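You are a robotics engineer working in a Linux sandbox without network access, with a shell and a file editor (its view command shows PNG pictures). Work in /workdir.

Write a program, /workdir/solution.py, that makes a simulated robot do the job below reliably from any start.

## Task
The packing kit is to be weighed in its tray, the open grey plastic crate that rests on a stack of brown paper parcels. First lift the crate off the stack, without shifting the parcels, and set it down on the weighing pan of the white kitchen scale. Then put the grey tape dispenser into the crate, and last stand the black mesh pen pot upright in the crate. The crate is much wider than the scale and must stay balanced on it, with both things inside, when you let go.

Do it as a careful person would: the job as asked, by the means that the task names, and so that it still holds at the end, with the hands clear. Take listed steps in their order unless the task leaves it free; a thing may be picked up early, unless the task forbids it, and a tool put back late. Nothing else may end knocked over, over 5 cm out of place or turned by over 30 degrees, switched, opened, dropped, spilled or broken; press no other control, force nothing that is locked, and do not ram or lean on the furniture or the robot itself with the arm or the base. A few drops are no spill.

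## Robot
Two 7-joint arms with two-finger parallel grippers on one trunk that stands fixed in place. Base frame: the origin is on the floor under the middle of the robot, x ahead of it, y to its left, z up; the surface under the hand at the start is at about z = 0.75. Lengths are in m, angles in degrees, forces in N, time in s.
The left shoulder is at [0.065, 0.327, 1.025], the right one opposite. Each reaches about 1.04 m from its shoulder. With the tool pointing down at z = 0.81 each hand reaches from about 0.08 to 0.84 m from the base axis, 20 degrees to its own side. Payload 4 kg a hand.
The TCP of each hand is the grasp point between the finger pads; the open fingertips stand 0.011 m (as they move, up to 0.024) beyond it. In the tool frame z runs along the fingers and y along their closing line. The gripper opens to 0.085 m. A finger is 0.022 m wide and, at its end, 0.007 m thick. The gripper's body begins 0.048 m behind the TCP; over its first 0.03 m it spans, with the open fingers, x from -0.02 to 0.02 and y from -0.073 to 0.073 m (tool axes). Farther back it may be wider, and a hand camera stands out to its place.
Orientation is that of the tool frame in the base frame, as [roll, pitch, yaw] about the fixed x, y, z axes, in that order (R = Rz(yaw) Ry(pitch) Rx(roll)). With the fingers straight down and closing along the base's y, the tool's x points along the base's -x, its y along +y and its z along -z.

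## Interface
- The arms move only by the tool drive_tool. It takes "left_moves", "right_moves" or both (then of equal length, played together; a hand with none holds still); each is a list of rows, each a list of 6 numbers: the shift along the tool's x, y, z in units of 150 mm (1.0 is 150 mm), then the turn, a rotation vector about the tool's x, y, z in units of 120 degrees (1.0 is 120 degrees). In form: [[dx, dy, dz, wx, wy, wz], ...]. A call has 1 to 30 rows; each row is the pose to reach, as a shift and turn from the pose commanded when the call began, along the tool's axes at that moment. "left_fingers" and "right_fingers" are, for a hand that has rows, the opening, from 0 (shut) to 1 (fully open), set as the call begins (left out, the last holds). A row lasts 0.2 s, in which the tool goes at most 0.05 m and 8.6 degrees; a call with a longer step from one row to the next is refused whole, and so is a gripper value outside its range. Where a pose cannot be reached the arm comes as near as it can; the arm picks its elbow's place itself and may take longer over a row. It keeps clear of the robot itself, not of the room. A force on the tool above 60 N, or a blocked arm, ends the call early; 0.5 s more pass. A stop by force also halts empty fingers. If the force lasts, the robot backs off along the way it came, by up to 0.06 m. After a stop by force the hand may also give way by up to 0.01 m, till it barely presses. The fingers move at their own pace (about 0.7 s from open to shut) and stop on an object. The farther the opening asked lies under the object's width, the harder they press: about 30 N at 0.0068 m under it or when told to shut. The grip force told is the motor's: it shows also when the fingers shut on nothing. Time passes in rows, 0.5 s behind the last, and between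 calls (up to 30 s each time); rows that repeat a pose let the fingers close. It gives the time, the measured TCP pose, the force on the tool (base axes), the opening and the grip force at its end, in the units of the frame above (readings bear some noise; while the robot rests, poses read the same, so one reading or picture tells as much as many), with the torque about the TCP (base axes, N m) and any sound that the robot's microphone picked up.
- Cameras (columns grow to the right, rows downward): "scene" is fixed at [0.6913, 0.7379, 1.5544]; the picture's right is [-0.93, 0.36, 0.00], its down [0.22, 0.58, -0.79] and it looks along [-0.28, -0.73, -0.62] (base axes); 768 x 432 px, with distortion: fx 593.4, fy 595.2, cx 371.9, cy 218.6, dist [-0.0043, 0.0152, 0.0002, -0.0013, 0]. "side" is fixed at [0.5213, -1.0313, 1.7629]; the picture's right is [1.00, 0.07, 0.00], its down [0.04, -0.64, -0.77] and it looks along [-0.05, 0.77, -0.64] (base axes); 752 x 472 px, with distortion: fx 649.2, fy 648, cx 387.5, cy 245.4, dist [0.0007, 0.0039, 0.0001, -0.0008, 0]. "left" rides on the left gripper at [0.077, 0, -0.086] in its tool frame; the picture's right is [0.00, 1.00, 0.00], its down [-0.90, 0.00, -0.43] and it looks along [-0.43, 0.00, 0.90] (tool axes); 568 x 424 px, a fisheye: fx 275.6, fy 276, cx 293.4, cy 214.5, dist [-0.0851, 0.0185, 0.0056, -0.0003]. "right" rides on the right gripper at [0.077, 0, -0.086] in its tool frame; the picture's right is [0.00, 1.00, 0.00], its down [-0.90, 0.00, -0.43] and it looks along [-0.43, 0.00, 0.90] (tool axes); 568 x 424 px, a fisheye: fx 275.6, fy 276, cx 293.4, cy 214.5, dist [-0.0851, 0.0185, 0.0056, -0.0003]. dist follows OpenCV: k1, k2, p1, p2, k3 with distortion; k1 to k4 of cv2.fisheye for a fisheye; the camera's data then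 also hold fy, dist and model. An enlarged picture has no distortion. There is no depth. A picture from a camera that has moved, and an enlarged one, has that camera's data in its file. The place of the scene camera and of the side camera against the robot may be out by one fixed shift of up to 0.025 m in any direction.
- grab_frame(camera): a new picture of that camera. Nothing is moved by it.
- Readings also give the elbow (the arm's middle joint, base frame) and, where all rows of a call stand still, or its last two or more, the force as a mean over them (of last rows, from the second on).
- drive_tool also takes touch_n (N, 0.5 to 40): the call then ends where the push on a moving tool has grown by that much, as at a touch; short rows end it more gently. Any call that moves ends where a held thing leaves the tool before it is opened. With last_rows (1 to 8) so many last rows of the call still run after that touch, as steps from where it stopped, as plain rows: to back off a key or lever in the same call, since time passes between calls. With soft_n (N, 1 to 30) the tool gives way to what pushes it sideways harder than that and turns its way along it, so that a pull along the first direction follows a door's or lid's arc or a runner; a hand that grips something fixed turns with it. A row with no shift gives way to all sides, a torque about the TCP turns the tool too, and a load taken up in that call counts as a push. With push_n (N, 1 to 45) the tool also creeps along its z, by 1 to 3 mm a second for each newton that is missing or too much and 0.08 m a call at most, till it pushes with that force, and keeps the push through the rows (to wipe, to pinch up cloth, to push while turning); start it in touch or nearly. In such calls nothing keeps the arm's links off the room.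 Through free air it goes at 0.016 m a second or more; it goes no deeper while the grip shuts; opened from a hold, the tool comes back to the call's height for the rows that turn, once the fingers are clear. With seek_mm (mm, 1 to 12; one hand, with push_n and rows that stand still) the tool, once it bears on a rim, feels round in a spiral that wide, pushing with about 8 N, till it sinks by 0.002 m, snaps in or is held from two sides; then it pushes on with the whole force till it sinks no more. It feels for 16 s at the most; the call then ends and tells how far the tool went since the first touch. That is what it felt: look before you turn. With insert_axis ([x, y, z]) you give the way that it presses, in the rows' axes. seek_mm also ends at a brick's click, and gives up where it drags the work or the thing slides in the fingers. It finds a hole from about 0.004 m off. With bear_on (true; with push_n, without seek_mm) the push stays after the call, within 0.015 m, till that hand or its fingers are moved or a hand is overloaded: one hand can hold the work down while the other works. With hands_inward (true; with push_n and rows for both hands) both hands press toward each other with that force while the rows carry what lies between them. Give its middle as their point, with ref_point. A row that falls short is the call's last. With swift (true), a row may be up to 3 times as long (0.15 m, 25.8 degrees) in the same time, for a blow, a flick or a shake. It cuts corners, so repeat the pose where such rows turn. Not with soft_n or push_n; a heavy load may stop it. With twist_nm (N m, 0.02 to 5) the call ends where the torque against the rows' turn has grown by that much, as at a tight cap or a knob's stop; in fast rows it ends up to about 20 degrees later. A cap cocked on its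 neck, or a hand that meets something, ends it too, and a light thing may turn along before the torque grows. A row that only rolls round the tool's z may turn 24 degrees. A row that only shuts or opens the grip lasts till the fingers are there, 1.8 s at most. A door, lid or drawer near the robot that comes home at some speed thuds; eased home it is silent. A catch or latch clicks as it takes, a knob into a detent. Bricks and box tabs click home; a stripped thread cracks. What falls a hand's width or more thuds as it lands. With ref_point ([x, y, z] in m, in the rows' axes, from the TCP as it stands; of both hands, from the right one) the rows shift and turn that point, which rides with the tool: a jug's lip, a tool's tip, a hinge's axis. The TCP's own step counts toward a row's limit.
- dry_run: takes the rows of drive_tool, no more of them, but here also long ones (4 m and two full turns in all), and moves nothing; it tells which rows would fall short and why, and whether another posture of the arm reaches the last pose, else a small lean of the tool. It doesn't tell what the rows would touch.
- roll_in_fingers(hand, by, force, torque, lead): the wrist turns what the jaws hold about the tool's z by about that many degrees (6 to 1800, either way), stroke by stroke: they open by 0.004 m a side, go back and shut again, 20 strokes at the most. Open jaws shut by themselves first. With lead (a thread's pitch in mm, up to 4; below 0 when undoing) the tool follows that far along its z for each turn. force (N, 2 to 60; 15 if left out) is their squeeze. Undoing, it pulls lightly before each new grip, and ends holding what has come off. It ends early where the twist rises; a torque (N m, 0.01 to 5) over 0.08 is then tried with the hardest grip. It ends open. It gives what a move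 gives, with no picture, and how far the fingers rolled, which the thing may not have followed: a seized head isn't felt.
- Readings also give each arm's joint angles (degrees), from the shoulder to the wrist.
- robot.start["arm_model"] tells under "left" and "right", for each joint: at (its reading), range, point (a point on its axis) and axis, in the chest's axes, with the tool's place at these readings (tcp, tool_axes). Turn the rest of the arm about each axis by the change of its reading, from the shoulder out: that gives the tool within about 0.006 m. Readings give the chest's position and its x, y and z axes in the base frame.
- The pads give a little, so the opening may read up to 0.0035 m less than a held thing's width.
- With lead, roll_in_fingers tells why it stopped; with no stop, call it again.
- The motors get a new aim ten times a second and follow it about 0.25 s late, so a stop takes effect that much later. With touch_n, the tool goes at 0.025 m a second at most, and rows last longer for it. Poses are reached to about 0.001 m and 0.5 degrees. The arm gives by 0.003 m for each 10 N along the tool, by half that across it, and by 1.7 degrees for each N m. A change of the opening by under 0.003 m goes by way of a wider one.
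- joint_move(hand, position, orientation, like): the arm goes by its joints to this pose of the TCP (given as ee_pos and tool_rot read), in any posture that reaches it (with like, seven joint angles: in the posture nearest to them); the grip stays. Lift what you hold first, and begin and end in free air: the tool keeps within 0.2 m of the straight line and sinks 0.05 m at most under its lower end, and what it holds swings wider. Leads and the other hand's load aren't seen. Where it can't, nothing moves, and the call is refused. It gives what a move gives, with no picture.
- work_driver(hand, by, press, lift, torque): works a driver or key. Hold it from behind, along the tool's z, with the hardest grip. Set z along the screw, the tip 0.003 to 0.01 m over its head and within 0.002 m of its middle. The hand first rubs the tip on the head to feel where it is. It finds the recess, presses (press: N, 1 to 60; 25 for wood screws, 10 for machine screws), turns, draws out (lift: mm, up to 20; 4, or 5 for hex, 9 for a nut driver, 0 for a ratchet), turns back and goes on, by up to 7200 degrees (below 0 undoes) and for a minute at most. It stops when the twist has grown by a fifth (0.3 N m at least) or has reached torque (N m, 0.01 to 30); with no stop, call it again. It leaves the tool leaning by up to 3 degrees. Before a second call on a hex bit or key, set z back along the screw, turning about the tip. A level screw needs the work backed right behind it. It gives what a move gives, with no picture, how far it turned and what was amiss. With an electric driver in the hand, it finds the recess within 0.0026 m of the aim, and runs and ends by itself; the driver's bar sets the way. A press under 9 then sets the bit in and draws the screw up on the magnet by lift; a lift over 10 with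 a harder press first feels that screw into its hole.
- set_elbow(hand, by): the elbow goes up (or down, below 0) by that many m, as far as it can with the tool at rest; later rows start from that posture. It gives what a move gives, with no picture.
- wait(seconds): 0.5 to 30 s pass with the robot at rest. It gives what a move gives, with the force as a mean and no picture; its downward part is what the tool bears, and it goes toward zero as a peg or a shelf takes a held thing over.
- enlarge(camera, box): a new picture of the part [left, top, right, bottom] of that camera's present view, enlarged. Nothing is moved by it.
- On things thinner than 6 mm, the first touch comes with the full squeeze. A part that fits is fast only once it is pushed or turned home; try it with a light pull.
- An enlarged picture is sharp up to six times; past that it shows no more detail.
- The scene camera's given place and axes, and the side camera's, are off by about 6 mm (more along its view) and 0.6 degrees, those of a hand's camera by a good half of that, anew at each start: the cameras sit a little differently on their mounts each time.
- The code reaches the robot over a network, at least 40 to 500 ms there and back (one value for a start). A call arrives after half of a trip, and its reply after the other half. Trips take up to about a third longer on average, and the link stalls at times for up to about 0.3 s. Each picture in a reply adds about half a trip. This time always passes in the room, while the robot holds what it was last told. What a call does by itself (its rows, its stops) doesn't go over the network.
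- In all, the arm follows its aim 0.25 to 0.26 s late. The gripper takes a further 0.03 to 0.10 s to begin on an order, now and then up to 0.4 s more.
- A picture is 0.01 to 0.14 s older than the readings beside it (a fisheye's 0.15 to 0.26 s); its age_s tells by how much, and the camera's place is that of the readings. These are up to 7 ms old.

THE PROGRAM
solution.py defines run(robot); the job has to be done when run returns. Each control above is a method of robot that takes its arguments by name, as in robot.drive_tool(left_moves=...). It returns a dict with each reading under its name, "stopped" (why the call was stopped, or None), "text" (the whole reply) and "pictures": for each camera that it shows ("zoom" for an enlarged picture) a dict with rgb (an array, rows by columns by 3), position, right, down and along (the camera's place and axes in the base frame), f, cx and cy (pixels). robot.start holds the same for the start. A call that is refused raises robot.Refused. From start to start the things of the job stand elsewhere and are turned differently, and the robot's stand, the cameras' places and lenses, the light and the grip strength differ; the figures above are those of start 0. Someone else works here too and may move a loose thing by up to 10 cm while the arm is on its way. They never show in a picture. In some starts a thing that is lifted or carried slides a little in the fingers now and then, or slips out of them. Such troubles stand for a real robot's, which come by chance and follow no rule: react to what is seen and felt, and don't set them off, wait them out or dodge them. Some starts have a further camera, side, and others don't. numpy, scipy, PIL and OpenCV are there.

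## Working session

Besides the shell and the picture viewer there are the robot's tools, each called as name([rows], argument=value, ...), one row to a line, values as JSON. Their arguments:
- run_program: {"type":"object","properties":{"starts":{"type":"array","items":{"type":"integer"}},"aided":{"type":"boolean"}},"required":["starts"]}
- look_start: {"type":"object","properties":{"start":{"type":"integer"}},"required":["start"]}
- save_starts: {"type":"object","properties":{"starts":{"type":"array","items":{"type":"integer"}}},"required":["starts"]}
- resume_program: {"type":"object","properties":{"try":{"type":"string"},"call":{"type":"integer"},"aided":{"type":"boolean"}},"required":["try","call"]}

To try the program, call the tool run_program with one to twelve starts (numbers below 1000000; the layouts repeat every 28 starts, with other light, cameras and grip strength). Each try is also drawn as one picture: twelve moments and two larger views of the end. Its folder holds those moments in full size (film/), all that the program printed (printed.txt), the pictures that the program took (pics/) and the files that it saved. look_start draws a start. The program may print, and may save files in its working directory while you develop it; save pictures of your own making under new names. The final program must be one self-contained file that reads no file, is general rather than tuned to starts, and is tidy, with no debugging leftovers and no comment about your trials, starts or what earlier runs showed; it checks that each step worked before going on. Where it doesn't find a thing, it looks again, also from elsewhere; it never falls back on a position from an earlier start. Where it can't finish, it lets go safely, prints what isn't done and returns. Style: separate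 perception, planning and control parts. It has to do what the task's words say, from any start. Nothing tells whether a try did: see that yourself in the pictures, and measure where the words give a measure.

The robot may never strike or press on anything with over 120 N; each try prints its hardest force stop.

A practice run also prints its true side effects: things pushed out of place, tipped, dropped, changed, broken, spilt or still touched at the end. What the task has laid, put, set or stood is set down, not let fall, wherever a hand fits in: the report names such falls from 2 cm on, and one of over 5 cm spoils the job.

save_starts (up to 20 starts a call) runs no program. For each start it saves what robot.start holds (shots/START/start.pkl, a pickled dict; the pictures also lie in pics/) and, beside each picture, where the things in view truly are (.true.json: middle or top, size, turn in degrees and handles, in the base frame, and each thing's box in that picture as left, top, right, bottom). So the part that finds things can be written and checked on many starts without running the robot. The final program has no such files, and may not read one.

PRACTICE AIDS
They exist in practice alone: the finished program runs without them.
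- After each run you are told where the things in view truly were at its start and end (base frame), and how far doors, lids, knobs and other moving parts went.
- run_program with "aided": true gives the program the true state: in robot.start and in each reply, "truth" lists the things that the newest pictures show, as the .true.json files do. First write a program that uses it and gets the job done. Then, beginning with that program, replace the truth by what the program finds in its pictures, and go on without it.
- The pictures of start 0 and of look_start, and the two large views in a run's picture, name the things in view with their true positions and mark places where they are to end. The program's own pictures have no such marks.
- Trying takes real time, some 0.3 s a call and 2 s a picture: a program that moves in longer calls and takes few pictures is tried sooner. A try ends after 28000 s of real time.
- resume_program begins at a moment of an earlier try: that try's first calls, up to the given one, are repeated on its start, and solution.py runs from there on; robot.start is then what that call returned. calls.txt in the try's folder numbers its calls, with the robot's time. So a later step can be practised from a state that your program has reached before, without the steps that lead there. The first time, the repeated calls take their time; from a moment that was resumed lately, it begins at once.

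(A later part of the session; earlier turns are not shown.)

```bash
cd /workdir; cat dev/p1_common.py; sed -n 1,420p dev/p2_vision.py
```

```text
"""Weigh the packing kit: crate onto the scale, then dispenser and pen pot into the crate.

Parts: dimensions and geometry, perception, planning, control, and the job itself.
A pose is a 4 x 4 matrix in the base frame. A thing's own frame has its origin in the
middle of its underside, z up.
"""
from dataclasses import dataclass
from functools import lru_cache

import cv2
import numpy as np
from scipy.spatial.transform import Rotation

# ======================================================================================
# Dimensions (m) and geometry
# ======================================================================================

HANDS = ("left", "right")
LOOSE = ("dispenser", "pot")
TABLE_Z = 0.75
FULL_OPENING = 0.085
CAMERA_PLACE = np.array([0.077, 0.0, -0.086])   # in the tool frame

CRATE_SIZE = np.array([0.30, 0.36, 0.12])    # the handles are in the walls at +y and -y
CRATE_WALL = 0.010
CRATE_FLOOR = 0.012
HOLES_OFFSET = -0.003                        # of the grid of holes in its floor, along x
STACK_SIZE = np.array([0.28, 0.40, 0.11])
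SCALE_SIZE = np.array([0.22, 0.17, 0.018])   # the display and the button are at -x
PAN_MIDDLE = np.array([0.018, 0.0, 0.018])
PAN_SIZE = np.array([0.14, 0.146])
BUTTON_MIDDLE = np.array([-0.086, -0.055, 0.021])
BUTTON_RADIUS = 0.009
DISPENSER_SIZE = np.array([0.15, 0.058, 0.072])   # the roll is at +x
POT_RADIUS = 0.04
POT_HEIGHT = 0.098
FAN_FOOT_RADIUS = 0.106
LEVEL_WITHIN = 3.0                           # degrees

X, Y, Z = np.eye(3)


class Setback(Exception):
    """Something went otherwise than planned, so the job has to look again."""


def pose(position=(0.0, 0.0, 0.0), rotation=None):
    result = np.eye(4)
    result[:3, 3] = position
    if rotation is not None:
        result[:3, :3] = rotation
    return result


def turn(axis, degrees):
    """The pose that turns about an axis through the origin."""
    return pose(rotation=Rotation.from_rotvec(np.radians(degrees) * np.asarray(axis)).as_matrix())


def level_pose(x, y, z, yaw=0.0):
    return pose((x, y, z)) @ turn(Z, yaw)


def shifted(frame, offset):
    return pose(offset) @ frame


def nudged(frame, change):
    """The frame shifted and turned about its own origin by a 6-vector in base axes (m, rad)."""
    return pose(frame[:3, 3] + change[:3], Rotation.from_rotvec(change[3:]).as_matrix() @ frame[:3, :3])


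def place(frame, points):
    """Points given in a frame (or in each of a stack of frames), in the base frame."""
    turned = np.asarray(points, float) @ np.swapaxes(frame[..., :3, :3], -1, -2)
    return turned + (frame[:3, 3] if frame.ndim == 2 else frame[..., None, :3, 3])


def local(frame, points):
    return (np.asarray(points, float) - frame[:3, 3]) @ frame[:3, :3]


def yaw_of(frame):
    return np.degrees(np.arctan2(frame[1, 0], frame[0, 0]))


def tilt_of(frame):
    return np.degrees(np.arccos(np.clip(frame[2, 2], -1.0, 1.0)))


def distance(a, b):
    return float(np.linalg.norm(a[:3, 3] - b[:3, 3]))


def angle_between(a, b):
    return float(np.degrees(Rotation.from_matrix(a[:3, :3].T @ b[:3, :3]).magnitude()))


def wrap(degrees):
    return (degrees + 180.0) % 360.0 - 180.0


def unit(vectors):
    vectors = np.asarray(vectors, float)
    return vectors / (np.linalg.norm(vectors, axis=-1, keepdims=True) + 1e-12)


@dataclass
class Solid:
    """A box, or a cylinder along its own z, given by its middle's pose and its half sizes."""
    frame: np.ndarray
    half: np.ndarray
    round: bool = False

    def gap(self, points):
        """The signed distance of points from the surface."""
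        inner = np.abs(local(self.frame, points))
        if self.round:
            beyond = np.stack([np.hypot(inner[..., 0], inner[..., 1]) - self.half[0],
                               inner[..., 2] - self.half[2]], axis=-1)
        else:
            beyond = inner - self.half
        return np.linalg.norm(np.maximum(beyond, 0.0), axis=-1) + np.minimum(beyond.max(axis=-1), 0.0)

    def hides(self, points, eye):
        """Whether the bounding box lies between the eye and each point."""
        start = local(self.frame, eye)
        ray = local(self.frame, points) - start
        ray = np.where(np.abs(ray) < 1e-9, 1e-9, ray)
        first, second = (-self.half - start) / ray, (self.half - start) / ray
        enter, leave = np.minimum(first, second).max(axis=-1), np.maximum(first, second).min(axis=-1)
        return (enter < leave) & (leave > 0.0) & (enter < 1.0 - 0.004 / np.linalg.norm(ray, axis=-1))


def block(frame, size, offset=(0.0, 0.0, 0.0), round=False):
    """A solid whose underside's middle lies at an offset in the frame."""
    half = np.asarray(size, float) / 2
    return Solid(frame @ pose(np.asarray(offset) + half[2] * Z), half, round)


def solids_of(kind, frame):
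    """The room that a thing takes up."""
    if kind == "crate":
        depth, length, height = CRATE_SIZE
        return ([block(frame, (depth, length, CRATE_FLOOR))]
                + [block(frame, (CRATE_WALL, length, height), side * (depth - CRATE_WALL) / 2 * X) for side in (-1, 1)]
                + [block(frame, (depth, CRATE_WALL, height), side * (length - CRATE_WALL) / 2 * Y) for side in (-1, 1)])
    if kind == "pot":
        return [block(frame, (2 * POT_RADIUS, 2 * POT_RADIUS, POT_HEIGHT), round=True)]
    if kind == "fan":
        head = frame @ pose((0.0, 0.0, 0.265)) @ turn(Y, 90)
        return [block(frame, (2 * FAN_FOOT_RADIUS, 2 * FAN_FOOT_RADIUS, 0.02), round=True),
                block(frame, (0.16, 0.07, 0.06)),
                block(frame, (0.07, 0.07, 0.25), round=True),
                block(head, (0.27, 0.27, 0.10), -0.08 * Z, round=True),
                block(head, (0.12, 0.12, 0.12), round=True)]
    return [block(frame, {"stack": STACK_SIZE, "scale": SCALE_SIZE, "dispenser": DISPENSER_SIZE}[kind])]


def obstacles(things, without=()):
    return [solid for kind, frame in things.items() if kind not in without for solid in solids_of(kind, frame)]


def outline_of(kind):
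    """Points round a thing in its own frame, as balls (x, y, z, radius) of no size."""
    if kind == "pot":
        angles = np.radians(np.arange(0, 360, 22.5))
        ring, heights = POT_RADIUS * np.stack([np.cos(angles), np.sin(angles)], axis=1), (0.0, POT_HEIGHT)
    else:
        size, count = (CRATE_SIZE, 40) if kind == "crate" else (DISPENSER_SIZE, 6)
        corners = np.array([(1, 1), (-1, 1), (-1, -1), (1, -1)]) * size[:2] / 2
        ring = np.linspace(corners, np.roll(corners, -1, axis=0), count, endpoint=False).reshape(-1, 2)
        heights = (0.0, size[2])
    return np.array([(x, y, z, 0.0) for x, y in ring for z in heights])


OUTLINES = {kind: outline_of(kind) for kind in ("crate", *LOOSE)}


def postures(kind):
    """The ways in which a thing can rest on the plane z = 0: upright first, then on its sides."""
    if kind == "pot":
        return [np.eye(4), pose((-POT_HEIGHT / 2, 0.0, POT_RADIUS)) @ turn(Y, 90)]
    if kind == "dispenser":
        return [np.eye(4)] + [pose((0.0, 0.0, DISPENSER_SIZE[1] / 2)) @ turn(X, roll) @ pose(-DISPENSER_SIZE * Z / 2)
                              for roll in (90, -90)]
    return [np.eye(4)]


def displacement(kind, before, after):
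    """How far the farthest part of a thing has gone; the pot's turning about its own axis doesn't count."""
    points = [(0.0, 0.0, 0.0), POT_HEIGHT * Z] if kind == "pot" else [(0.07, 0.0, 0.0), (-0.07, 0.0, 0.05)]
    return float(np.linalg.norm(place(before, points) - place(after, points), axis=1).max())


def hand_solid(tool):
    """The room that a whole hand takes up."""
    return block(tool, (0.2, 0.2, 0.4), (0.01, 0.0, -0.375), round=True)


def hand_balls(opening):
    """Balls (x, y, z, radius) in the tool frame that cover a hand, its camera and its wrist."""
    tip = 0.024 - 0.013 * (opening / FULL_OPENING) ** 2
    balls = [(0.080, 0.0, -0.095, 0.026), (0.050, 0.0, -0.125, 0.025), (0.060, 0.0, -0.185, 0.035),
             (-0.045, 0.0, -0.140, 0.025), (0.0, 0.0, -0.080, 0.030)]
    balls += [(0.0, 0.0, z, 0.047) for z in (-0.12, -0.17, -0.22, -0.27, -0.32)]
    for side in (-1, 1):
        pad = side * (opening / 2 + 0.004)
        balls += [(x, pad, tip - back, 0.004) for x in (-0.007, 0.007) for back in (0.004, 0.019, 0.034)]
        balls += [(0.0, pad + side * 0.008, tip - 0.040, 0.012),
                  (0.0, side * (0.020 + 0.38 * opening), tip - 0.062, 0.019),
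                  (0.0, side * (0.042 + 0.12 * opening), -0.075, 0.021)]
    return np.array(balls)


# ======================================================================================
# Perception: pictures, shape models, search and fit
# ======================================================================================

# Pictures are read as log brightness, yellowness and redness. Which grows toward an edge's inner side:
BRIGHTER, DARKER, YELLOWER, EITHER = (1.0, 0.0, 0.0), (-1.0, 0.0, 0.0), (0.0, 2.0, 0.0), (0.0, 0.0, 0.0)
NO_FACE = np.zeros(3)

# What an edge piece serves for.
SEARCH, FIT, BOTH = 1, 2, 3

# How far a fit may shift (m) and turn (rad) a thing on a known surface, any other thing, and a camera.
RESTING = np.array([0.01, 0.01, 0.0, 0.0, 0.0, 0.1])
ANYHOW = np.array([0.01, 0.01, 0.005, 0.05, 0.05, 0.1])
MOUNT_ERROR = np.array([0.004, 0.004, 0.004, 0.005, 0.005, 0.005])


class View:
    """One picture with its camera's model."""

    def __init__(self, hand, picture, tool, opening):
        self.hand, self.picture, self.tool = hand, picture, tool
        axes = Rotation.from_matrix(np.array([picture["right"], picture["down"], picture["along"]]).T)
        self.stated = pose(picture["position"], axes.as_matrix())
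        self.frame = self.stated
        self.height, self.width = picture["rgb"].shape[:2]
        self.usable = self._usable_pixels(opening)
        red, green, blue = np.moveaxis(np.log(picture["rgb"].astype(np.float32) + 15.0), 2, 0)
        colours = np.dstack([(red + green + blue) / 3, (red + green) / 2 - blue, red - green])
        self.sharp = cv2.GaussianBlur(colours, (0, 0), 0.7)
        self.soft = cv2.GaussianBlur(colours, (0, 0), 1.1)

    def _usable_pixels(self, opening):
        """All but the black corners of a fisheye and the hand's own parts."""
        mask = np.ones((self.height, self.width), np.uint8)
        dark = (cv2.blur(self.picture["rgb"].max(axis=2), (5, 5)) < 8).astype(np.uint8)
        labels = cv2.connectedComponents(dark)[1]
        corners = [label for label in labels[[0, 0, -1, -1], [0, -1, 0, -1]] if label]
        mask[np.isin(labels, corners)] = 0
        balls = hand_balls(opening)
        corners = np.array([(x, y, z) for x in (-1, 1) for y in (-1, 1) for z in (-1, 1)]) * 0.8
        for side in (-1, 1):
            chain = balls[side * balls[:, 1] > 0]
            for group in (chain[:7], chain[6:8], chain[7:]):
                points = (group[:, None, :3] + group[:, None, 3:] * corners).reshape(-1, 3)
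                outline = cv2.convexHull(self.project(place(self.tool, points)).astype(np.int32))
                cv2.fillConvexPoly(mask, outline, 0)
        palm = self.project(place(self.tool, [(0.0, 0.0, -0.045)]))[0]
        mask[int(palm[1]):] = 0
        return cv2.erode(mask, np.ones((15, 15), np.uint8))

    @property
    def eye(self):
        return self.frame[:3, 3]

    def project(self, points, frame=None):
        """Pixel coordinates of points; far outside the picture for those that the lens can't see."""
        picture = self.picture
        inner = local(self.frame if frame is None else frame, points)
        x, y, z = inner[..., 0], inner[..., 1], inner[..., 2]
        radius = np.hypot(x, y) + 1e-9
        angle = np.minimum(np.arctan2(radius, z), 1.6)
        gain = angle * np.polyval([*picture["dist"][::-1], 1.0], angle ** 2) / radius
        return np.stack([picture["f"] * gain * x + picture["cx"], picture["fy"] * gain * y + picture["cy"]], axis=-1)

    def shows(self, pixels):
        columns, rows = np.moveaxis(np.round(pixels).astype(int), -1, 0)
        inside = (columns > 1) & (columns < self.width - 2) & (rows > 1) & (rows < self.height - 2)
        return inside & (self.usable[rows * inside, columns * inside] > 0)

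    def sees(self, points, screens):
        """Which points are in the picture and behind none of the screens."""
        visible = self.shows(self.project(points))
        for screen in screens:
            visible &= ~screen.hides(points, self.eye)
        return visible

    @staticmethod
    def read(image, pixels):
        return cv2.remap(image, pixels.astype(np.float32), None, cv2.INTER_LINEAR, borderMode=cv2.BORDER_REPLICATE)

    def from_above(self, xs, ys, z):
        """The picture laid on the level plane at height z (rows along x), and where it is known."""
        grid = np.dstack(np.broadcast_arrays(xs[:, None], ys[None, :], z))
        pixels = self.project(grid)
        return self.read(self.soft, pixels), self.shows(pixels)


class Shape:
    """Short pieces of a thing's edges in its own frame.

    Each has a direction, the way to the edge's inner side, the colour step expected there, and
    may be an edge only while one face looks toward the camera and another one looks away.
    A rounded edge is given by the axis and the radius of its bulge.
    """

    def __init__(self, span, yaw_step, reach, bar, least, foreign=(0.0, 0.0, 0.0)):
        self.span, self.yaw_step = span, yaw_step        # the degrees of yaw to search, and the step
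        self.reach = reach                               # m to probe beside an edge
        self.bar, self.least = bar, least                # the score and the share seen that count as found
        self.foreign = np.float32(foreign)               # how much a step in each channel speaks against it
        self.pieces = []

    def line(self, start, end, inward, colour, spacing, facing=NO_FACE, averted=NO_FACE, bulge=0.0, use=BOTH):
        start, end = np.asarray(start, float), np.asarray(end, float)
        count = max(1, round(np.linalg.norm(end - start) / spacing))
        for share in (np.arange(count) + 0.5) / count:
            self.pieces.append(np.concatenate([start + share * (end - start), unit(end - start), unit(inward),
                                               facing, averted, colour, [bulge, use]]))

    def chain(self, corners, inward, colour, spacing, **details):
        for start, end in zip(corners, corners[1:]):
            self.line(start, end, inward, colour, spacing, **details)

    def loop(self, corners, colour, spacing, **details):
        """The closed level outline through the corners, which run counter-clockwise."""
        for start, end in zip(corners, np.roll(corners, -1, axis=0)):
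            self.line(start, end, np.cross(Z, end - start), colour, spacing, **details)

    def circle(self, middle, radius, colour, count, **details):
        angles = np.arange(count) * 2 * np.pi / count
        rim = radius / np.cos(np.pi / count) * np.stack([np.cos(angles), np.sin(angles), 0 * angles], axis=1)
< truncated lines 338-365 >
...adius, z):
    corners = []
    for quarter, (sx, sy) in enumerate([(1, 1), (-1, 1), (-1, -1), (1, -1)]):
        for angle in np.radians(90 * quarter + np.array([0, 30, 60, 90])):
            corners.append((sx * (size[0] / 2 - radius) + radius * np.cos(angle),
                            sy * (size[1] / 2 - radius) + radius * np.sin(angle), z))
    return np.array(corners)


def crate_shape():
    shape = Shape(span=180, yaw_step=4, reach=0.006, bar=0.62, least=0.25)
    for row in range(-2, 3):
        for column in range(-3, 4):
            middle = np.array([0.048 * row + HOLES_OFFSET, 0.0429 * column, CRATE_FLOOR])
            for side in (X, Y, -X, -Y):
                edge, half = middle + 0.0124 * side, 0.008 * np.cross(Z, side)
                shape.line(edge - half, edge + half, -side, EITHER, np.inf, averted=-side - 0.2 * Z,
                           use=FIT if (row + column) % 2 else BOTH)
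    for side, across in ((X, Y), (-X, Y), (Y, X), (-Y, X)):
        half = across * (CRATE_SIZE / 2 - 0.02)
        rim, foot = side * CRATE_SIZE / 2 + CRATE_SIZE[2] * Z, side * (CRATE_SIZE / 2 - 0.001) + 0.003 * Z
        shape.line(rim - half, rim + half, -side - Z, EITHER, 0.012, averted=side)
        shape.line(foot - half, foot + half, Z - side, EITHER, 0.012, facing=side, use=FIT)
    return shape.finish()


def stack_shape():
    shape = Shape(span=12, yaw_step=3, reach=0.006, bar=0.65, least=0.08)
    for side, across in ((X, Y), (-X, Y), (Y, X), (-Y, X)):
        edge, half, up = side * STACK_SIZE / 2, across * (STACK_SIZE / 2 - 0.002), STACK_SIZE[2] * Z
        shape.line(edge - half, edge + half, unit(Z - side), YELLOWER, 0.01, facing=side)
        shape.line(edge - half + up, edge + half + up, -side, YELLOWER, 0.01, averted=side)
        for end in (-1, 1):
            corner = edge + end * across * STACK_SIZE / 2
            shape.line(corner, corner + up, -end * across, YELLOWER, 0.008, facing=side, averted=end * across,
                       use=FIT)
    return shape.finish()


def scale_shape():
    shape = Shape(span=360, yaw_step=4, reach=0.005, bar=0.7, least=0.45)
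    shape.loop(rounded_rectangle(SCALE_SIZE + 0.001, 0.02, SCALE_SIZE[2] - 0.002), BRIGHTER, 0.012)
    shape.circle(BUTTON_MIDDLE - 0.001 * Z, BUTTON_RADIUS, DARKER, 12)
    return shape.finish()


def dispenser_shape():
    """Mainly the yellowish tape, from the cutter over the roll; then the grey body's outline."""
    shape = Shape(span=360, yaw_step=8, reach=0.004, bar=0.66, least=0.3, foreign=(0.0, 0.0, 3.0))
    cutter, hub, radius = np.array([-0.066, 0.0, 0.061]), np.array([0.023, 0.0, 0.042]), 0.0345
    roll = [hub + radius * np.array([np.cos(angle), 0.0, np.sin(angle)]) for angle in np.radians([100, 80, 60, 40, 20])]
    profile = np.array([(-0.068, 0.0, 0.056), (-0.058, 0.0, 0.047), (-0.045, 0.0, 0.032), (-0.030, 0.0, 0.030),
                        (0.0, 0.0, 0.036), (0.030, 0.0, 0.050), (0.050, 0.0, 0.042), (0.066, 0.0, 0.031)])
    for side in (Y, -Y):
        band, beside_roll = 0.010 * side, 0.4 * cutter + 0.6 * roll[0]
        shape.line(cutter + band, beside_roll + band, -side, YELLOWER, 0.006)
        shape.line(beside_roll + band, roll[0] + band, -side, YELLOWER, 0.006, averted=side - 0.2 * Z)
        for start, end in zip(roll, roll[1:]):
            shape.line(start + band, end + band, -side, YELLOWER, 0.006, facing=unit(start + end - 2 * hub),
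                       averted=side - 0.1 * Z)
        shape.chain(profile + 0.026 * side, -side - Z, EITHER, 0.012, averted=side - 0.1 * Z, bulge=0.003, use=FIT)
        foot = 0.028 * side + 0.003 * Z
        shape.line(foot - 0.065 * X, foot + 0.065 * X, Z - side, EITHER, 0.015, facing=side - 0.1 * Z, use=FIT)
    shape.line(cutter - 0.008 * Y, cutter + 0.008 * Y, X, YELLOWER, 0.003)
    shape.line(hub - 0.008 * Y, hub + 0.008 * Y, -X - 0.3 * Z, YELLOWER, 0.003, bulge=radius)
    return shape.finish()


def pot_shape():
    """The dark bands round its mouth and its foot."""
    shape = Shape(span=0, yaw_step=8, reach=0.003, bar=0.62, least=0.2)
    shape.circle((0.0, 0.0, POT_HEIGHT - 0.004), POT_RADIUS + 0.0026, DARKER, 32, use=SEARCH)
    shape.circle((0.0, 0.0, POT_HEIGHT - 0.004), POT_RADIUS - 0.0045, BRIGHTER, 24, use=SEARCH)
    shape.circle((0.0, 0.0, 0.006), POT_RADIUS + 0.0023, DARKER, 28, use=SEARCH)
    for angle in np.radians(np.arange(0, 360, 10)):
        out = np.array([np.cos(angle), np.sin(angle), 0.0])
        half = 0.002 * np.cross(Z, out)
        for radius, z, inward, face in ((0.0403, 0.097, -out - Z, -out), (0.0408, 0.091, Z - out, out),
                                        (0.0380, 0.095, out - Z, out), (0.0383, 0.090, out + Z, -out),
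                                        (0.0400, 0.000, Z - out, out), (0.0400, 0.009, -out - Z, -out)):
            edge = radius * out + z * Z
            shape.line(edge - half, edge + half, inward, DARKER, np.inf, facing=face, use=FIT)
    return shape.finish()


def fan_shape():
    """The front of its white foot, and the dial on that."""
    shape = Shape(span=360, yaw_step=10, reach=0.005, bar=0.58, least=0.45, foreign=(0.0, 0.5, 0.5))
    rim = [(FAN_FOOT_RADIUS * np.cos(angle), FAN_FOOT_RADIUS * np.sin(angle), 0.011)
           for angle in np.radians(np.arange(75, 286, 7.5))]
    for start, end in zip(rim, rim[1:]):
        shape.line(start, end, np.cross(Z, np.subtract(end, start)), BRIGHTER, np.inf)
    shape.circle((-0.059, 0.0, 0.044), 0.015, DARKER, 12)
    return shape.finish()


SHAPES = {"crate": crate_shape(), "stack": stack_shape(), "scale": scale_shape(),
          "dispenser": dispenser_shape(), "pot": pot_shape(), "fan": fan_shape()}


class Ballot:
    """A picture seen from above round a point, on which a shape's edge pieces vote for its place."""

    RISE = 0.005    # from one level plane to the next

    def __init__(self, view, shape, middle, radius, screens):
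        self.view, self.shape, self.screens = view, shape, screens
        self.middle = np.array([middle[0], middle[1], 0.0])
        self.narrow = radius < 0.3 * np.linalg.norm(view.eye - middle)
        self.step = 0.75 * shape.reach
        self.cells = int(radius / self.step)
        self.margin = int((np.linalg.norm(shape.points, axis=1).max() + 0.02) / self.step)
        self.layer, self.votes = lru_cache(40)(self._layer), lru_cache(400)(self._votes)

    def _layer(self, level):
        ticks = np.arange(-self.cells - self.margin, self.cells + self.margin + 1) * self.step
        colours, known = self.view.from_above(self.middle[0] + ticks, self.middle[1] + ticks, level * self.RISE)
        return np.where(known[..., None], colours, np.float32(np.nan))

    def _votes(self, level, rows, columns, levels, colour):
        """For each cell, how well the step from it to one further in fits the colour, from -50 to 50."""
        steps = np.roll(self.layer(level + levels), (-rows, -columns), axis=(0, 1)) - self.layer(level)
        if any(colour):
            vote = steps @ np.float32(colour) - np.abs(steps) @ self.shape.foreign
        else:
            vote = np.abs(steps) @ np.float32([1.0, 1.0, 0.0]) - 0.1
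        return np.nan_to_num(np.clip(250.0 * vote, -50.0, 50.0)).astype(np.int8)

    def _tally(self, attitude):
        shape, size = self.shape, 2 * self.cells + 1
        if self.narrow:
            voting = shape.searched & shape.visible(self.view, shifted(attitude, self.middle), self.screens)
        else:
            voting = shape.searched & shape.exposed(local(attitude, attitude[:3, 3] + Z))
        outer, inner = (np.round(place(attitude, (shape.points + way * shape.reach * shape.inward)[voting])
                                 / (self.step, self.step, self.RISE)).astype(int) for way in (-1, 1))
        total = np.full((size, size), -7 * voting.sum(), np.int16)
        for (row, column, level), inward, colour in zip((outer + (self.margin, self.margin, 0)).tolist(),
                                                        (inner - outer).tolist(), shape.colour[voting].tolist()):
            total += self.votes(level, *inward, tuple(colour))[row:row + size, column:column + size]
        return total

    def winners(self, attitudes, count):
        """The likeliest poses. An attitude is a pose above the origin, so it fixes height and orientation."""
        tallies = np.array([self._tally(attitude) for attitude in attitudes])
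        best = tallies.max(axis=0)
        peaks = np.argwhere((best >= cv2.dilate(best, np.ones((7, 7), np.uint8))) & (best > 0))
        return [shifted(attitudes[tallies[:, row, column].argmax()],
                        self.middle + self.step * np.array([row - self.cells, column - self.cells, 0.0]))
                for row, column in peaks[np.argsort(-best[tuple(peaks.T)])[:count]]]


@dataclass
class Matches:
    """Edge pieces of a shape and the places in one picture where they were seen."""
    view: View
    points: np.ndarray
    pixels: np.ndarray
    normals: np.ndarray
    weights: np.ndarray

    def errors(self, frame, camera=None):
        return np.sum((self.view.project(place(frame, self.points), camera) - self.pixels) * self.normals, axis=1)


def match_edges(view, shape, frame, reach, screens):
    """Looks across each visible edge piece, up to reach pixels either way, for its colour step."""
    visible = shape.fitted & shape.visible(view, frame, screens)
    if visible.sum() < 12:
        return None
    edges, inward = (part[visible] for part in shape.silhouette(local(frame, view.eye)))
    points, axes, colour = place(frame, edges), frame[:3, :3].T, shape.colour[visible]
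    pixels = view.project(points)
    tangents = unit(view.project(points + 0.001 * shape.along[visible] @ axes) - pixels)
    normals = np.stack([-tangents[:, 1], tangents[:, 0]], axis=1)
    inward = view.project(points + 0.001 * inward @ axes) - pixels
    normals *= np.where(np.sum(normals * inward, axis=1) < 0, -1, 1)[:, None]
    offsets = np.arange(-round(2 * reach) - 4, round(2 * reach) + 5) / 2
    across = pixels[:, None] + offsets[:, None] * normals[:, None]
    profile = np.mean([view.read(view.sharp, across + aside * tangents[:, None]) for aside in (-1.5, 0, 1.5)], axis=0)
    steps, offsets = profile[:, 6:] - profile[:, :-6], offsets[3:-3]
    strength = np.where(colour.any(axis=1)[:, None], np.sum(steps * colour[:, None], axis=2),
                        np.linalg.norm(steps * (1.0, 1.5, 0.0), axis=2)) - np.abs(steps) @ shape.foreign
    left, middle, right = strength[:, :-2], strength[:, 1:-1], strength[:, 2:]
    offsets = offsets[1:-1]
    merit = np.where((middle >= left) & (middle > right), np.maximum(middle, 0), 0)
    pick = np.arange(len(points)), np.argmax(np.sqrt(merit) * np.exp(-0.5 * (offsets / reach) ** 2), axis=1)
    curvature = np.maximum(2 * middle[pick] - left[pick] - right[pick], 1e-6)
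    found = offsets[pick[1]] + np.clip(0.25 * (right[pick] - left[pick]) / curvature, -0.25, 0.25)
    weights = np.clip((merit[pick] - 0.03) / 0.09, 0.0, 1.0)
    return Matches(view, edges, pixels + found[:, None] * normals, normals, weights)


def solve(errors_of, weights, spread, softness):
    """Robust least squares for a change whose parts are expected to lie within the given spread."""
    free = np.flatnonzero(spread)
    basis = np.diag(spread)[free]
    change = np.zeros(len(free))
    errors = errors_of(change @ basis)
    slopes = np.stack([(errors_of(0.01 * row) - errors) / 0.01 for row in basis], axis=1)
    for scale in (3.0, 2.0, 1.4, 1.0, 1.0):
        trust = weights / (1.0 + ((errors + slopes @ change) / (scale * softness)) ** 2)
        change = np.linalg.solve(slopes.T @ (trust[:, None] * slopes) + np.eye(len(free)), -slopes.T @ (trust * errors))
    return change @ basis


@dataclass
class Sighting:
    kind: str
    frame: np.ndarray
    score: float      # the share of the visible edge pieces that the picture bears out
    seen: float       # the share of all edge pieces that it bears out
    matches: Matches

    @property
    def merit(self):
        return self.score * np.sqrt(self.seen)


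def fit(view, kind, frame, screens, freedom=RESTING, slack=0.008):
    """Draws a shape, from a pose that is right to within slack, onto the edges in a picture."""
    shape = SHAPES[kind]
    scale = view.picture["f"] / np.linalg.norm(view.eye - frame[:3, 3])
    for share in (1.0, 1.0, 0.6, 0.35, 0.2, 0.0):
        own_walls = solids_of(kind, frame)[1:] if kind == "crate" else []
        matches = match_edges(view, shape, frame, max(share * slack * scale, 0.002 * scale, 2.0), [*screens, *own_walls])
        if matches is None:
            return Sighting(kind, frame, 0.0, 0.0, None)
        softness = max(0.3 * share * slack * scale, 0.001 * scale, 1.0)
        frame = nudged(frame, solve(lambda change: matches.errors(nudged(frame, change)), matches.weights, freedom, softness))
    borne_out = matches.weights * np.exp(-0.5 * (matches.errors(frame) / (1.3 * softness)) ** 2)
    return Sighting(kind, frame, borne_out.mean(), borne_out.sum() / shape.fitted.sum(), matches)


def best_of(sightings, expected=False):
    """The best convincing sighting, or None. Less will do for a thing that is where it is expected."""
    def convincing(sighting):
        shape = SHAPES[sighting.kind]
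        bar, least = (0.72 * shape.bar, 0.4 * shape.least) if expected else (shape.bar, shape.least)
        return sighting.score >= bar and sighting.seen >= least

    return max(filter(convincing, filter(None, sightings)), key=lambda sighting: sighting.merit, default=None)


def support_height(things, point):
    """The height of the topmost surface at a point: the table, the parcels, the scale or the crate's floor."""
    heights = [TABLE_Z]
    for kind, size, top in (("stack", STACK_SIZE, STACK_SIZE[2]), ("scale", SCALE_SIZE, SCALE_SIZE[2]),
                            ("crate", CRATE_SIZE, CRATE_FLOOR)):
        if kind in things:
            frame = things[kind]
            if np.all(np.abs(local(frame, (point[0], point[1], frame[2, 3]))[:2]) < size[:2] / 2):
                heights.append(frame[2, 3] + top)
    return max(heights)


def level_attitudes(kind, others, about, radius, fallen):
    """Groups of attitudes in which a thing can rest on the surfaces near a pose."""
    shape = SHAPES[kind]
    heights = {TABLE_Z + STACK_SIZE[2], TABLE_Z + SCALE_SIZE[2]} if kind == "crate" else {TABLE_Z}
    if kind in LOOSE:
        ticks = np.linspace(-radius, radius, 9)
        heights = {support_height(others, about[:2, 3] + (x, y)) for x in ticks for y in ticks}
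    for z in heights:
        for index, posture in enumerate(postures(kind)[:None if fallen else 1]):
            span = 360 if index else shape.span
            yaws = yaw_of(about) + np.arange(-span / 2, span / 2 + 1, shape.yaw_step)
            for group in np.array_split(yaws, 2 if span == 360 else 1):
                yield [level_pose(0.0, 0.0, z, yaw) @ posture for yaw in group]
```

```bash
cd /workdir; sed -n 118,152p dev/p2_vision.py; echo ......; sed -n 420,551p dev/p2_vision.py
```

```text
            self.line(start, end, np.cross(Z, end - start), colour, spacing, **details)

    def circle(self, middle, radius, colour, count, **details):
        angles = np.arange(count) * 2 * np.pi / count
        rim = radius / np.cos(np.pi / count) * np.stack([np.cos(angles), np.sin(angles), 0 * angles], axis=1)
        self.loop(np.asarray(middle) + rim, colour, np.inf, **details)

    def finish(self):
        table = np.array(self.pieces)
        self.axes, self.along, self.inward, self.facing, self.averted = np.split(table[:, :15], 5, axis=1)
        self.colour, self.bulge = table[:, 15:18], table[:, 18:19]
        self.searched, self.fitted = table[:, 19] != FIT, table[:, 19] != SEARCH
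        self.points = self.axes - self.bulge * self.inward
        return self

    def silhouette(self, eye):
        """Where the pieces are for an eye at this point of the own frame, and the ways to their inner sides."""
        across = np.cross(self.along, eye - self.axes)
        inward = unit(across) * np.sign(np.sum(across * self.inward, axis=1, keepdims=True))
        nearness = np.minimum(self.bulge ** 2 / np.sum(across ** 2, axis=1, keepdims=True), 0.5)
        return self.axes - self.bulge / np.sqrt(1.0 - nearness) * inward, inward

    def exposed(self, eye):
        """Which pieces are edges for an eye at this point of the own frame."""
        to_eye = eye - self.points
        return (np.sum(self.facing * to_eye, axis=1) >= 0) & (np.sum(self.averted * to_eye, axis=1) <= 0)

    def visible(self, view, frame, screens):
        """Which pieces the view shows with the thing at this pose."""
        return view.sees(place(frame, self.points), screens) & self.exposed(local(frame, view.eye))


def rounded_rectangle(size, radius, z):
    corners = []
    for quarter, (sx, sy) in enumerate([(1, 1), (-1, 1), (-1, -1), (1, -1)]):
......

def tilted_attitudes(about):
    """Groups of attitudes in which the crate can lean on something, or hang, after it has slipped."""
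    for z in np.arange(TABLE_Z + 0.015, TABLE_Z + STACK_SIZE[2] + 0.04, 0.015):
        yield [level_pose(0.0, 0.0, z, yaw_of(about) + yaw) @ turn(X, roll) @ turn(Y, pitch)
               for yaw in (-6, 0, 6) for roll in range(-24, 25, 6) for pitch in (-7, 0, 7)]


def sightings_near(view, kind, things, about, radius, fallen=False):
    """Fits of a thing within a radius of a pose; if it may have fallen, in other postures as well."""
    others = {name: frame for name, frame in things.items() if name != kind}
    screens = obstacles(others)
    ballot = Ballot(view, SHAPES[kind], about[:3, 3], radius, screens)
    for group in level_attitudes(kind, others, about, radius, fallen):
        for start in ballot.winners(group, 4):
            if kind not in LOOSE or rests_on_support(kind, start, others):
                yield fit(view, kind, start, screens)
    if fallen and kind == "crate":
        for group in tilted_attitudes(about):
            for start in ballot.winners(group, 2):
                yield fit(view, kind, fit(view, kind, start, screens, ANYHOW).frame, screens, ANYHOW)


def rests_on_support(kind, frame, others):
    outline = place(frame, OUTLINES[kind][:, :3])
    return abs(outline[:, 2].min() - support_height(others, outline.mean(axis=0))) < 0.005


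def recognise(view, kind, things, about, radius, fallen=False):
    return best_of(sightings_near(view, kind, things, about, radius, fallen))


def track(view, kind, things, held=False):
    """The sighting of a thing at about its known pose, or None."""
    frame, screens = things[kind], obstacles(things, without=(kind,))
    attitudes = [turn(Z, yaw) @ shifted(frame, -frame[:3, 3] * (1, 1, 0)) for yaw in (0, -4, 4)]
    starts = [frame, *Ballot(view, SHAPES[kind], frame[:3, 3], 0.02, screens).winners(attitudes, 2)]
    sightings = [fit(view, kind, start, screens, ANYHOW if held else RESTING) for start in starts]
    if kind == "crate" and not held:
        leaning = fit(view, kind, frame, screens, ANYHOW)
        if tilt_of(leaning.frame) > LEVEL_WITHIN:
            sightings.append(leaning)
    return best_of(sightings, expected=True)


def right_way_round(views, things):
    """The crate's pose or its twin turned by half, whichever the views bear out: its holes lie off its middle."""
    screens = obstacles(things, without=("crate",))
    twins = things["crate"], things["crate"] @ pose(2 * HOLES_OFFSET * X) @ turn(Z, 180)
    return max(twins, key=lambda frame: sum(fit(view, "crate", frame, screens, slack=0.002).seen for view in views))


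class Eyes:
    """The two hand cameras, with the errors of their mounts and the views that they have taken."""

    def __init__(self, robot, body):
        self.robot, self.body = robot, body
        self.mounts = {hand: np.eye(4) for hand in HANDS}
        self.views = []
        for hand in HANDS:
            self._keep(hand, robot.start["pictures"][hand])

    def _keep(self, hand, picture):
        view = View(hand, picture, self.body.tool(hand), self.body.opening(hand))
        view.frame = view.stated @ self.mounts[hand]
        self.views.append(view)
        return view

    def look(self, hand):
        return self._keep(hand, self.robot.grab_frame(camera=hand)["pictures"][hand])

    def forget(self):
        """Drops all views but the latest, once they no longer show how things stand."""
        del self.views[:-1]

    def calibrate(self, things):
        """Finds the mounts' errors from all views so far, and returns the things' corrected poses.

        The things must have stood still, level and at known heights, while the hands turned.
        """
        for _ in range(3):
            sightings = [track(view, kind, things) for view in self.views for kind in things]
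            matches = [(sighting.kind, sighting.matches) for sighting in filter(None, sightings)
                       if distance(sighting.frame, things[sighting.kind]) < 0.02]
            if not matches:
                break

            def unpack(change):
                parts = change.reshape(-1, 6)
                return ({hand: self.mounts[hand] @ nudged(np.eye(4), part) for hand, part in zip(HANDS, parts)},
                        {kind: nudged(things[kind], part) for kind, part in zip(things, parts[len(HANDS):])})

            def errors_of(change):
                mounts, frames = unpack(change)
                return np.concatenate([m.errors(frames[kind], m.view.stated @ mounts[m.view.hand]) for kind, m in matches])

            spread = np.concatenate([MOUNT_ERROR] * len(HANDS) + [RESTING] * len(things))
            self.mounts, things = unpack(solve(errors_of, np.concatenate([m.weights for _, m in matches]), spread, 1.5))
            for view in self.views:
                view.frame = view.stated @ self.mounts[view.hand]
        return things


class BareTable:
    """How much plain table there is round each point, as far as the views show it."""

    CELL = 0.005

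    def __init__(self, views, things, anchor):
        """Only plain surface that joins the anchor, a thing known to stand on the table, counts as table."""
        self.xs, self.ys = np.arange(0.1, 1.1, self.CELL), np.arange(-0.9, 0.9, self.CELL)
        self.grid = np.dstack(np.broadcast_arrays(self.xs[:, None], self.ys[None, :], TABLE_Z))
        self.room = np.zeros(self.grid.shape[:2], np.float32)
        solids = obstacles(things)
        surely_table = solids_of(anchor, things[anchor])[0].gap(self.grid) < 0.03
        for view in views:
            colours, _ = view.from_above(self.xs, self.ys, TABLE_Z)
            contrast = cv2.morphologyEx(colours, cv2.MORPH_GRADIENT, np.ones((3, 3), np.uint8)) @ np.float32([1.0, 2.0, 2.0])
            plain = view.sees(self.grid, solids) & (contrast < 0.16) & (np.linalg.norm(self.grid - view.eye, axis=2) < 0.7)
            labels = cv2.connectedComponents(plain.astype(np.uint8), connectivity=4)[1]
            table = np.isin(labels, labels[plain & surely_table]).astype(np.uint8)
            self.room = np.maximum(self.room, cv2.distanceTransform(table, cv2.DIST_L2, 5) * self.CELL)

    def points(self, room):
        """A sparse grid of the points with that much room."""
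        return self.grid[::3, ::3][self.room[::3, ::3] >= room]

    def room_at(self, points):
        cells = np.round((points[..., :2] - (self.xs[0], self.ys[0])) / self.CELL).astype(int)
        return self.room[tuple(np.moveaxis(np.clip(cells, 0, np.array(self.room.shape) - 1), -1, 0))]
```

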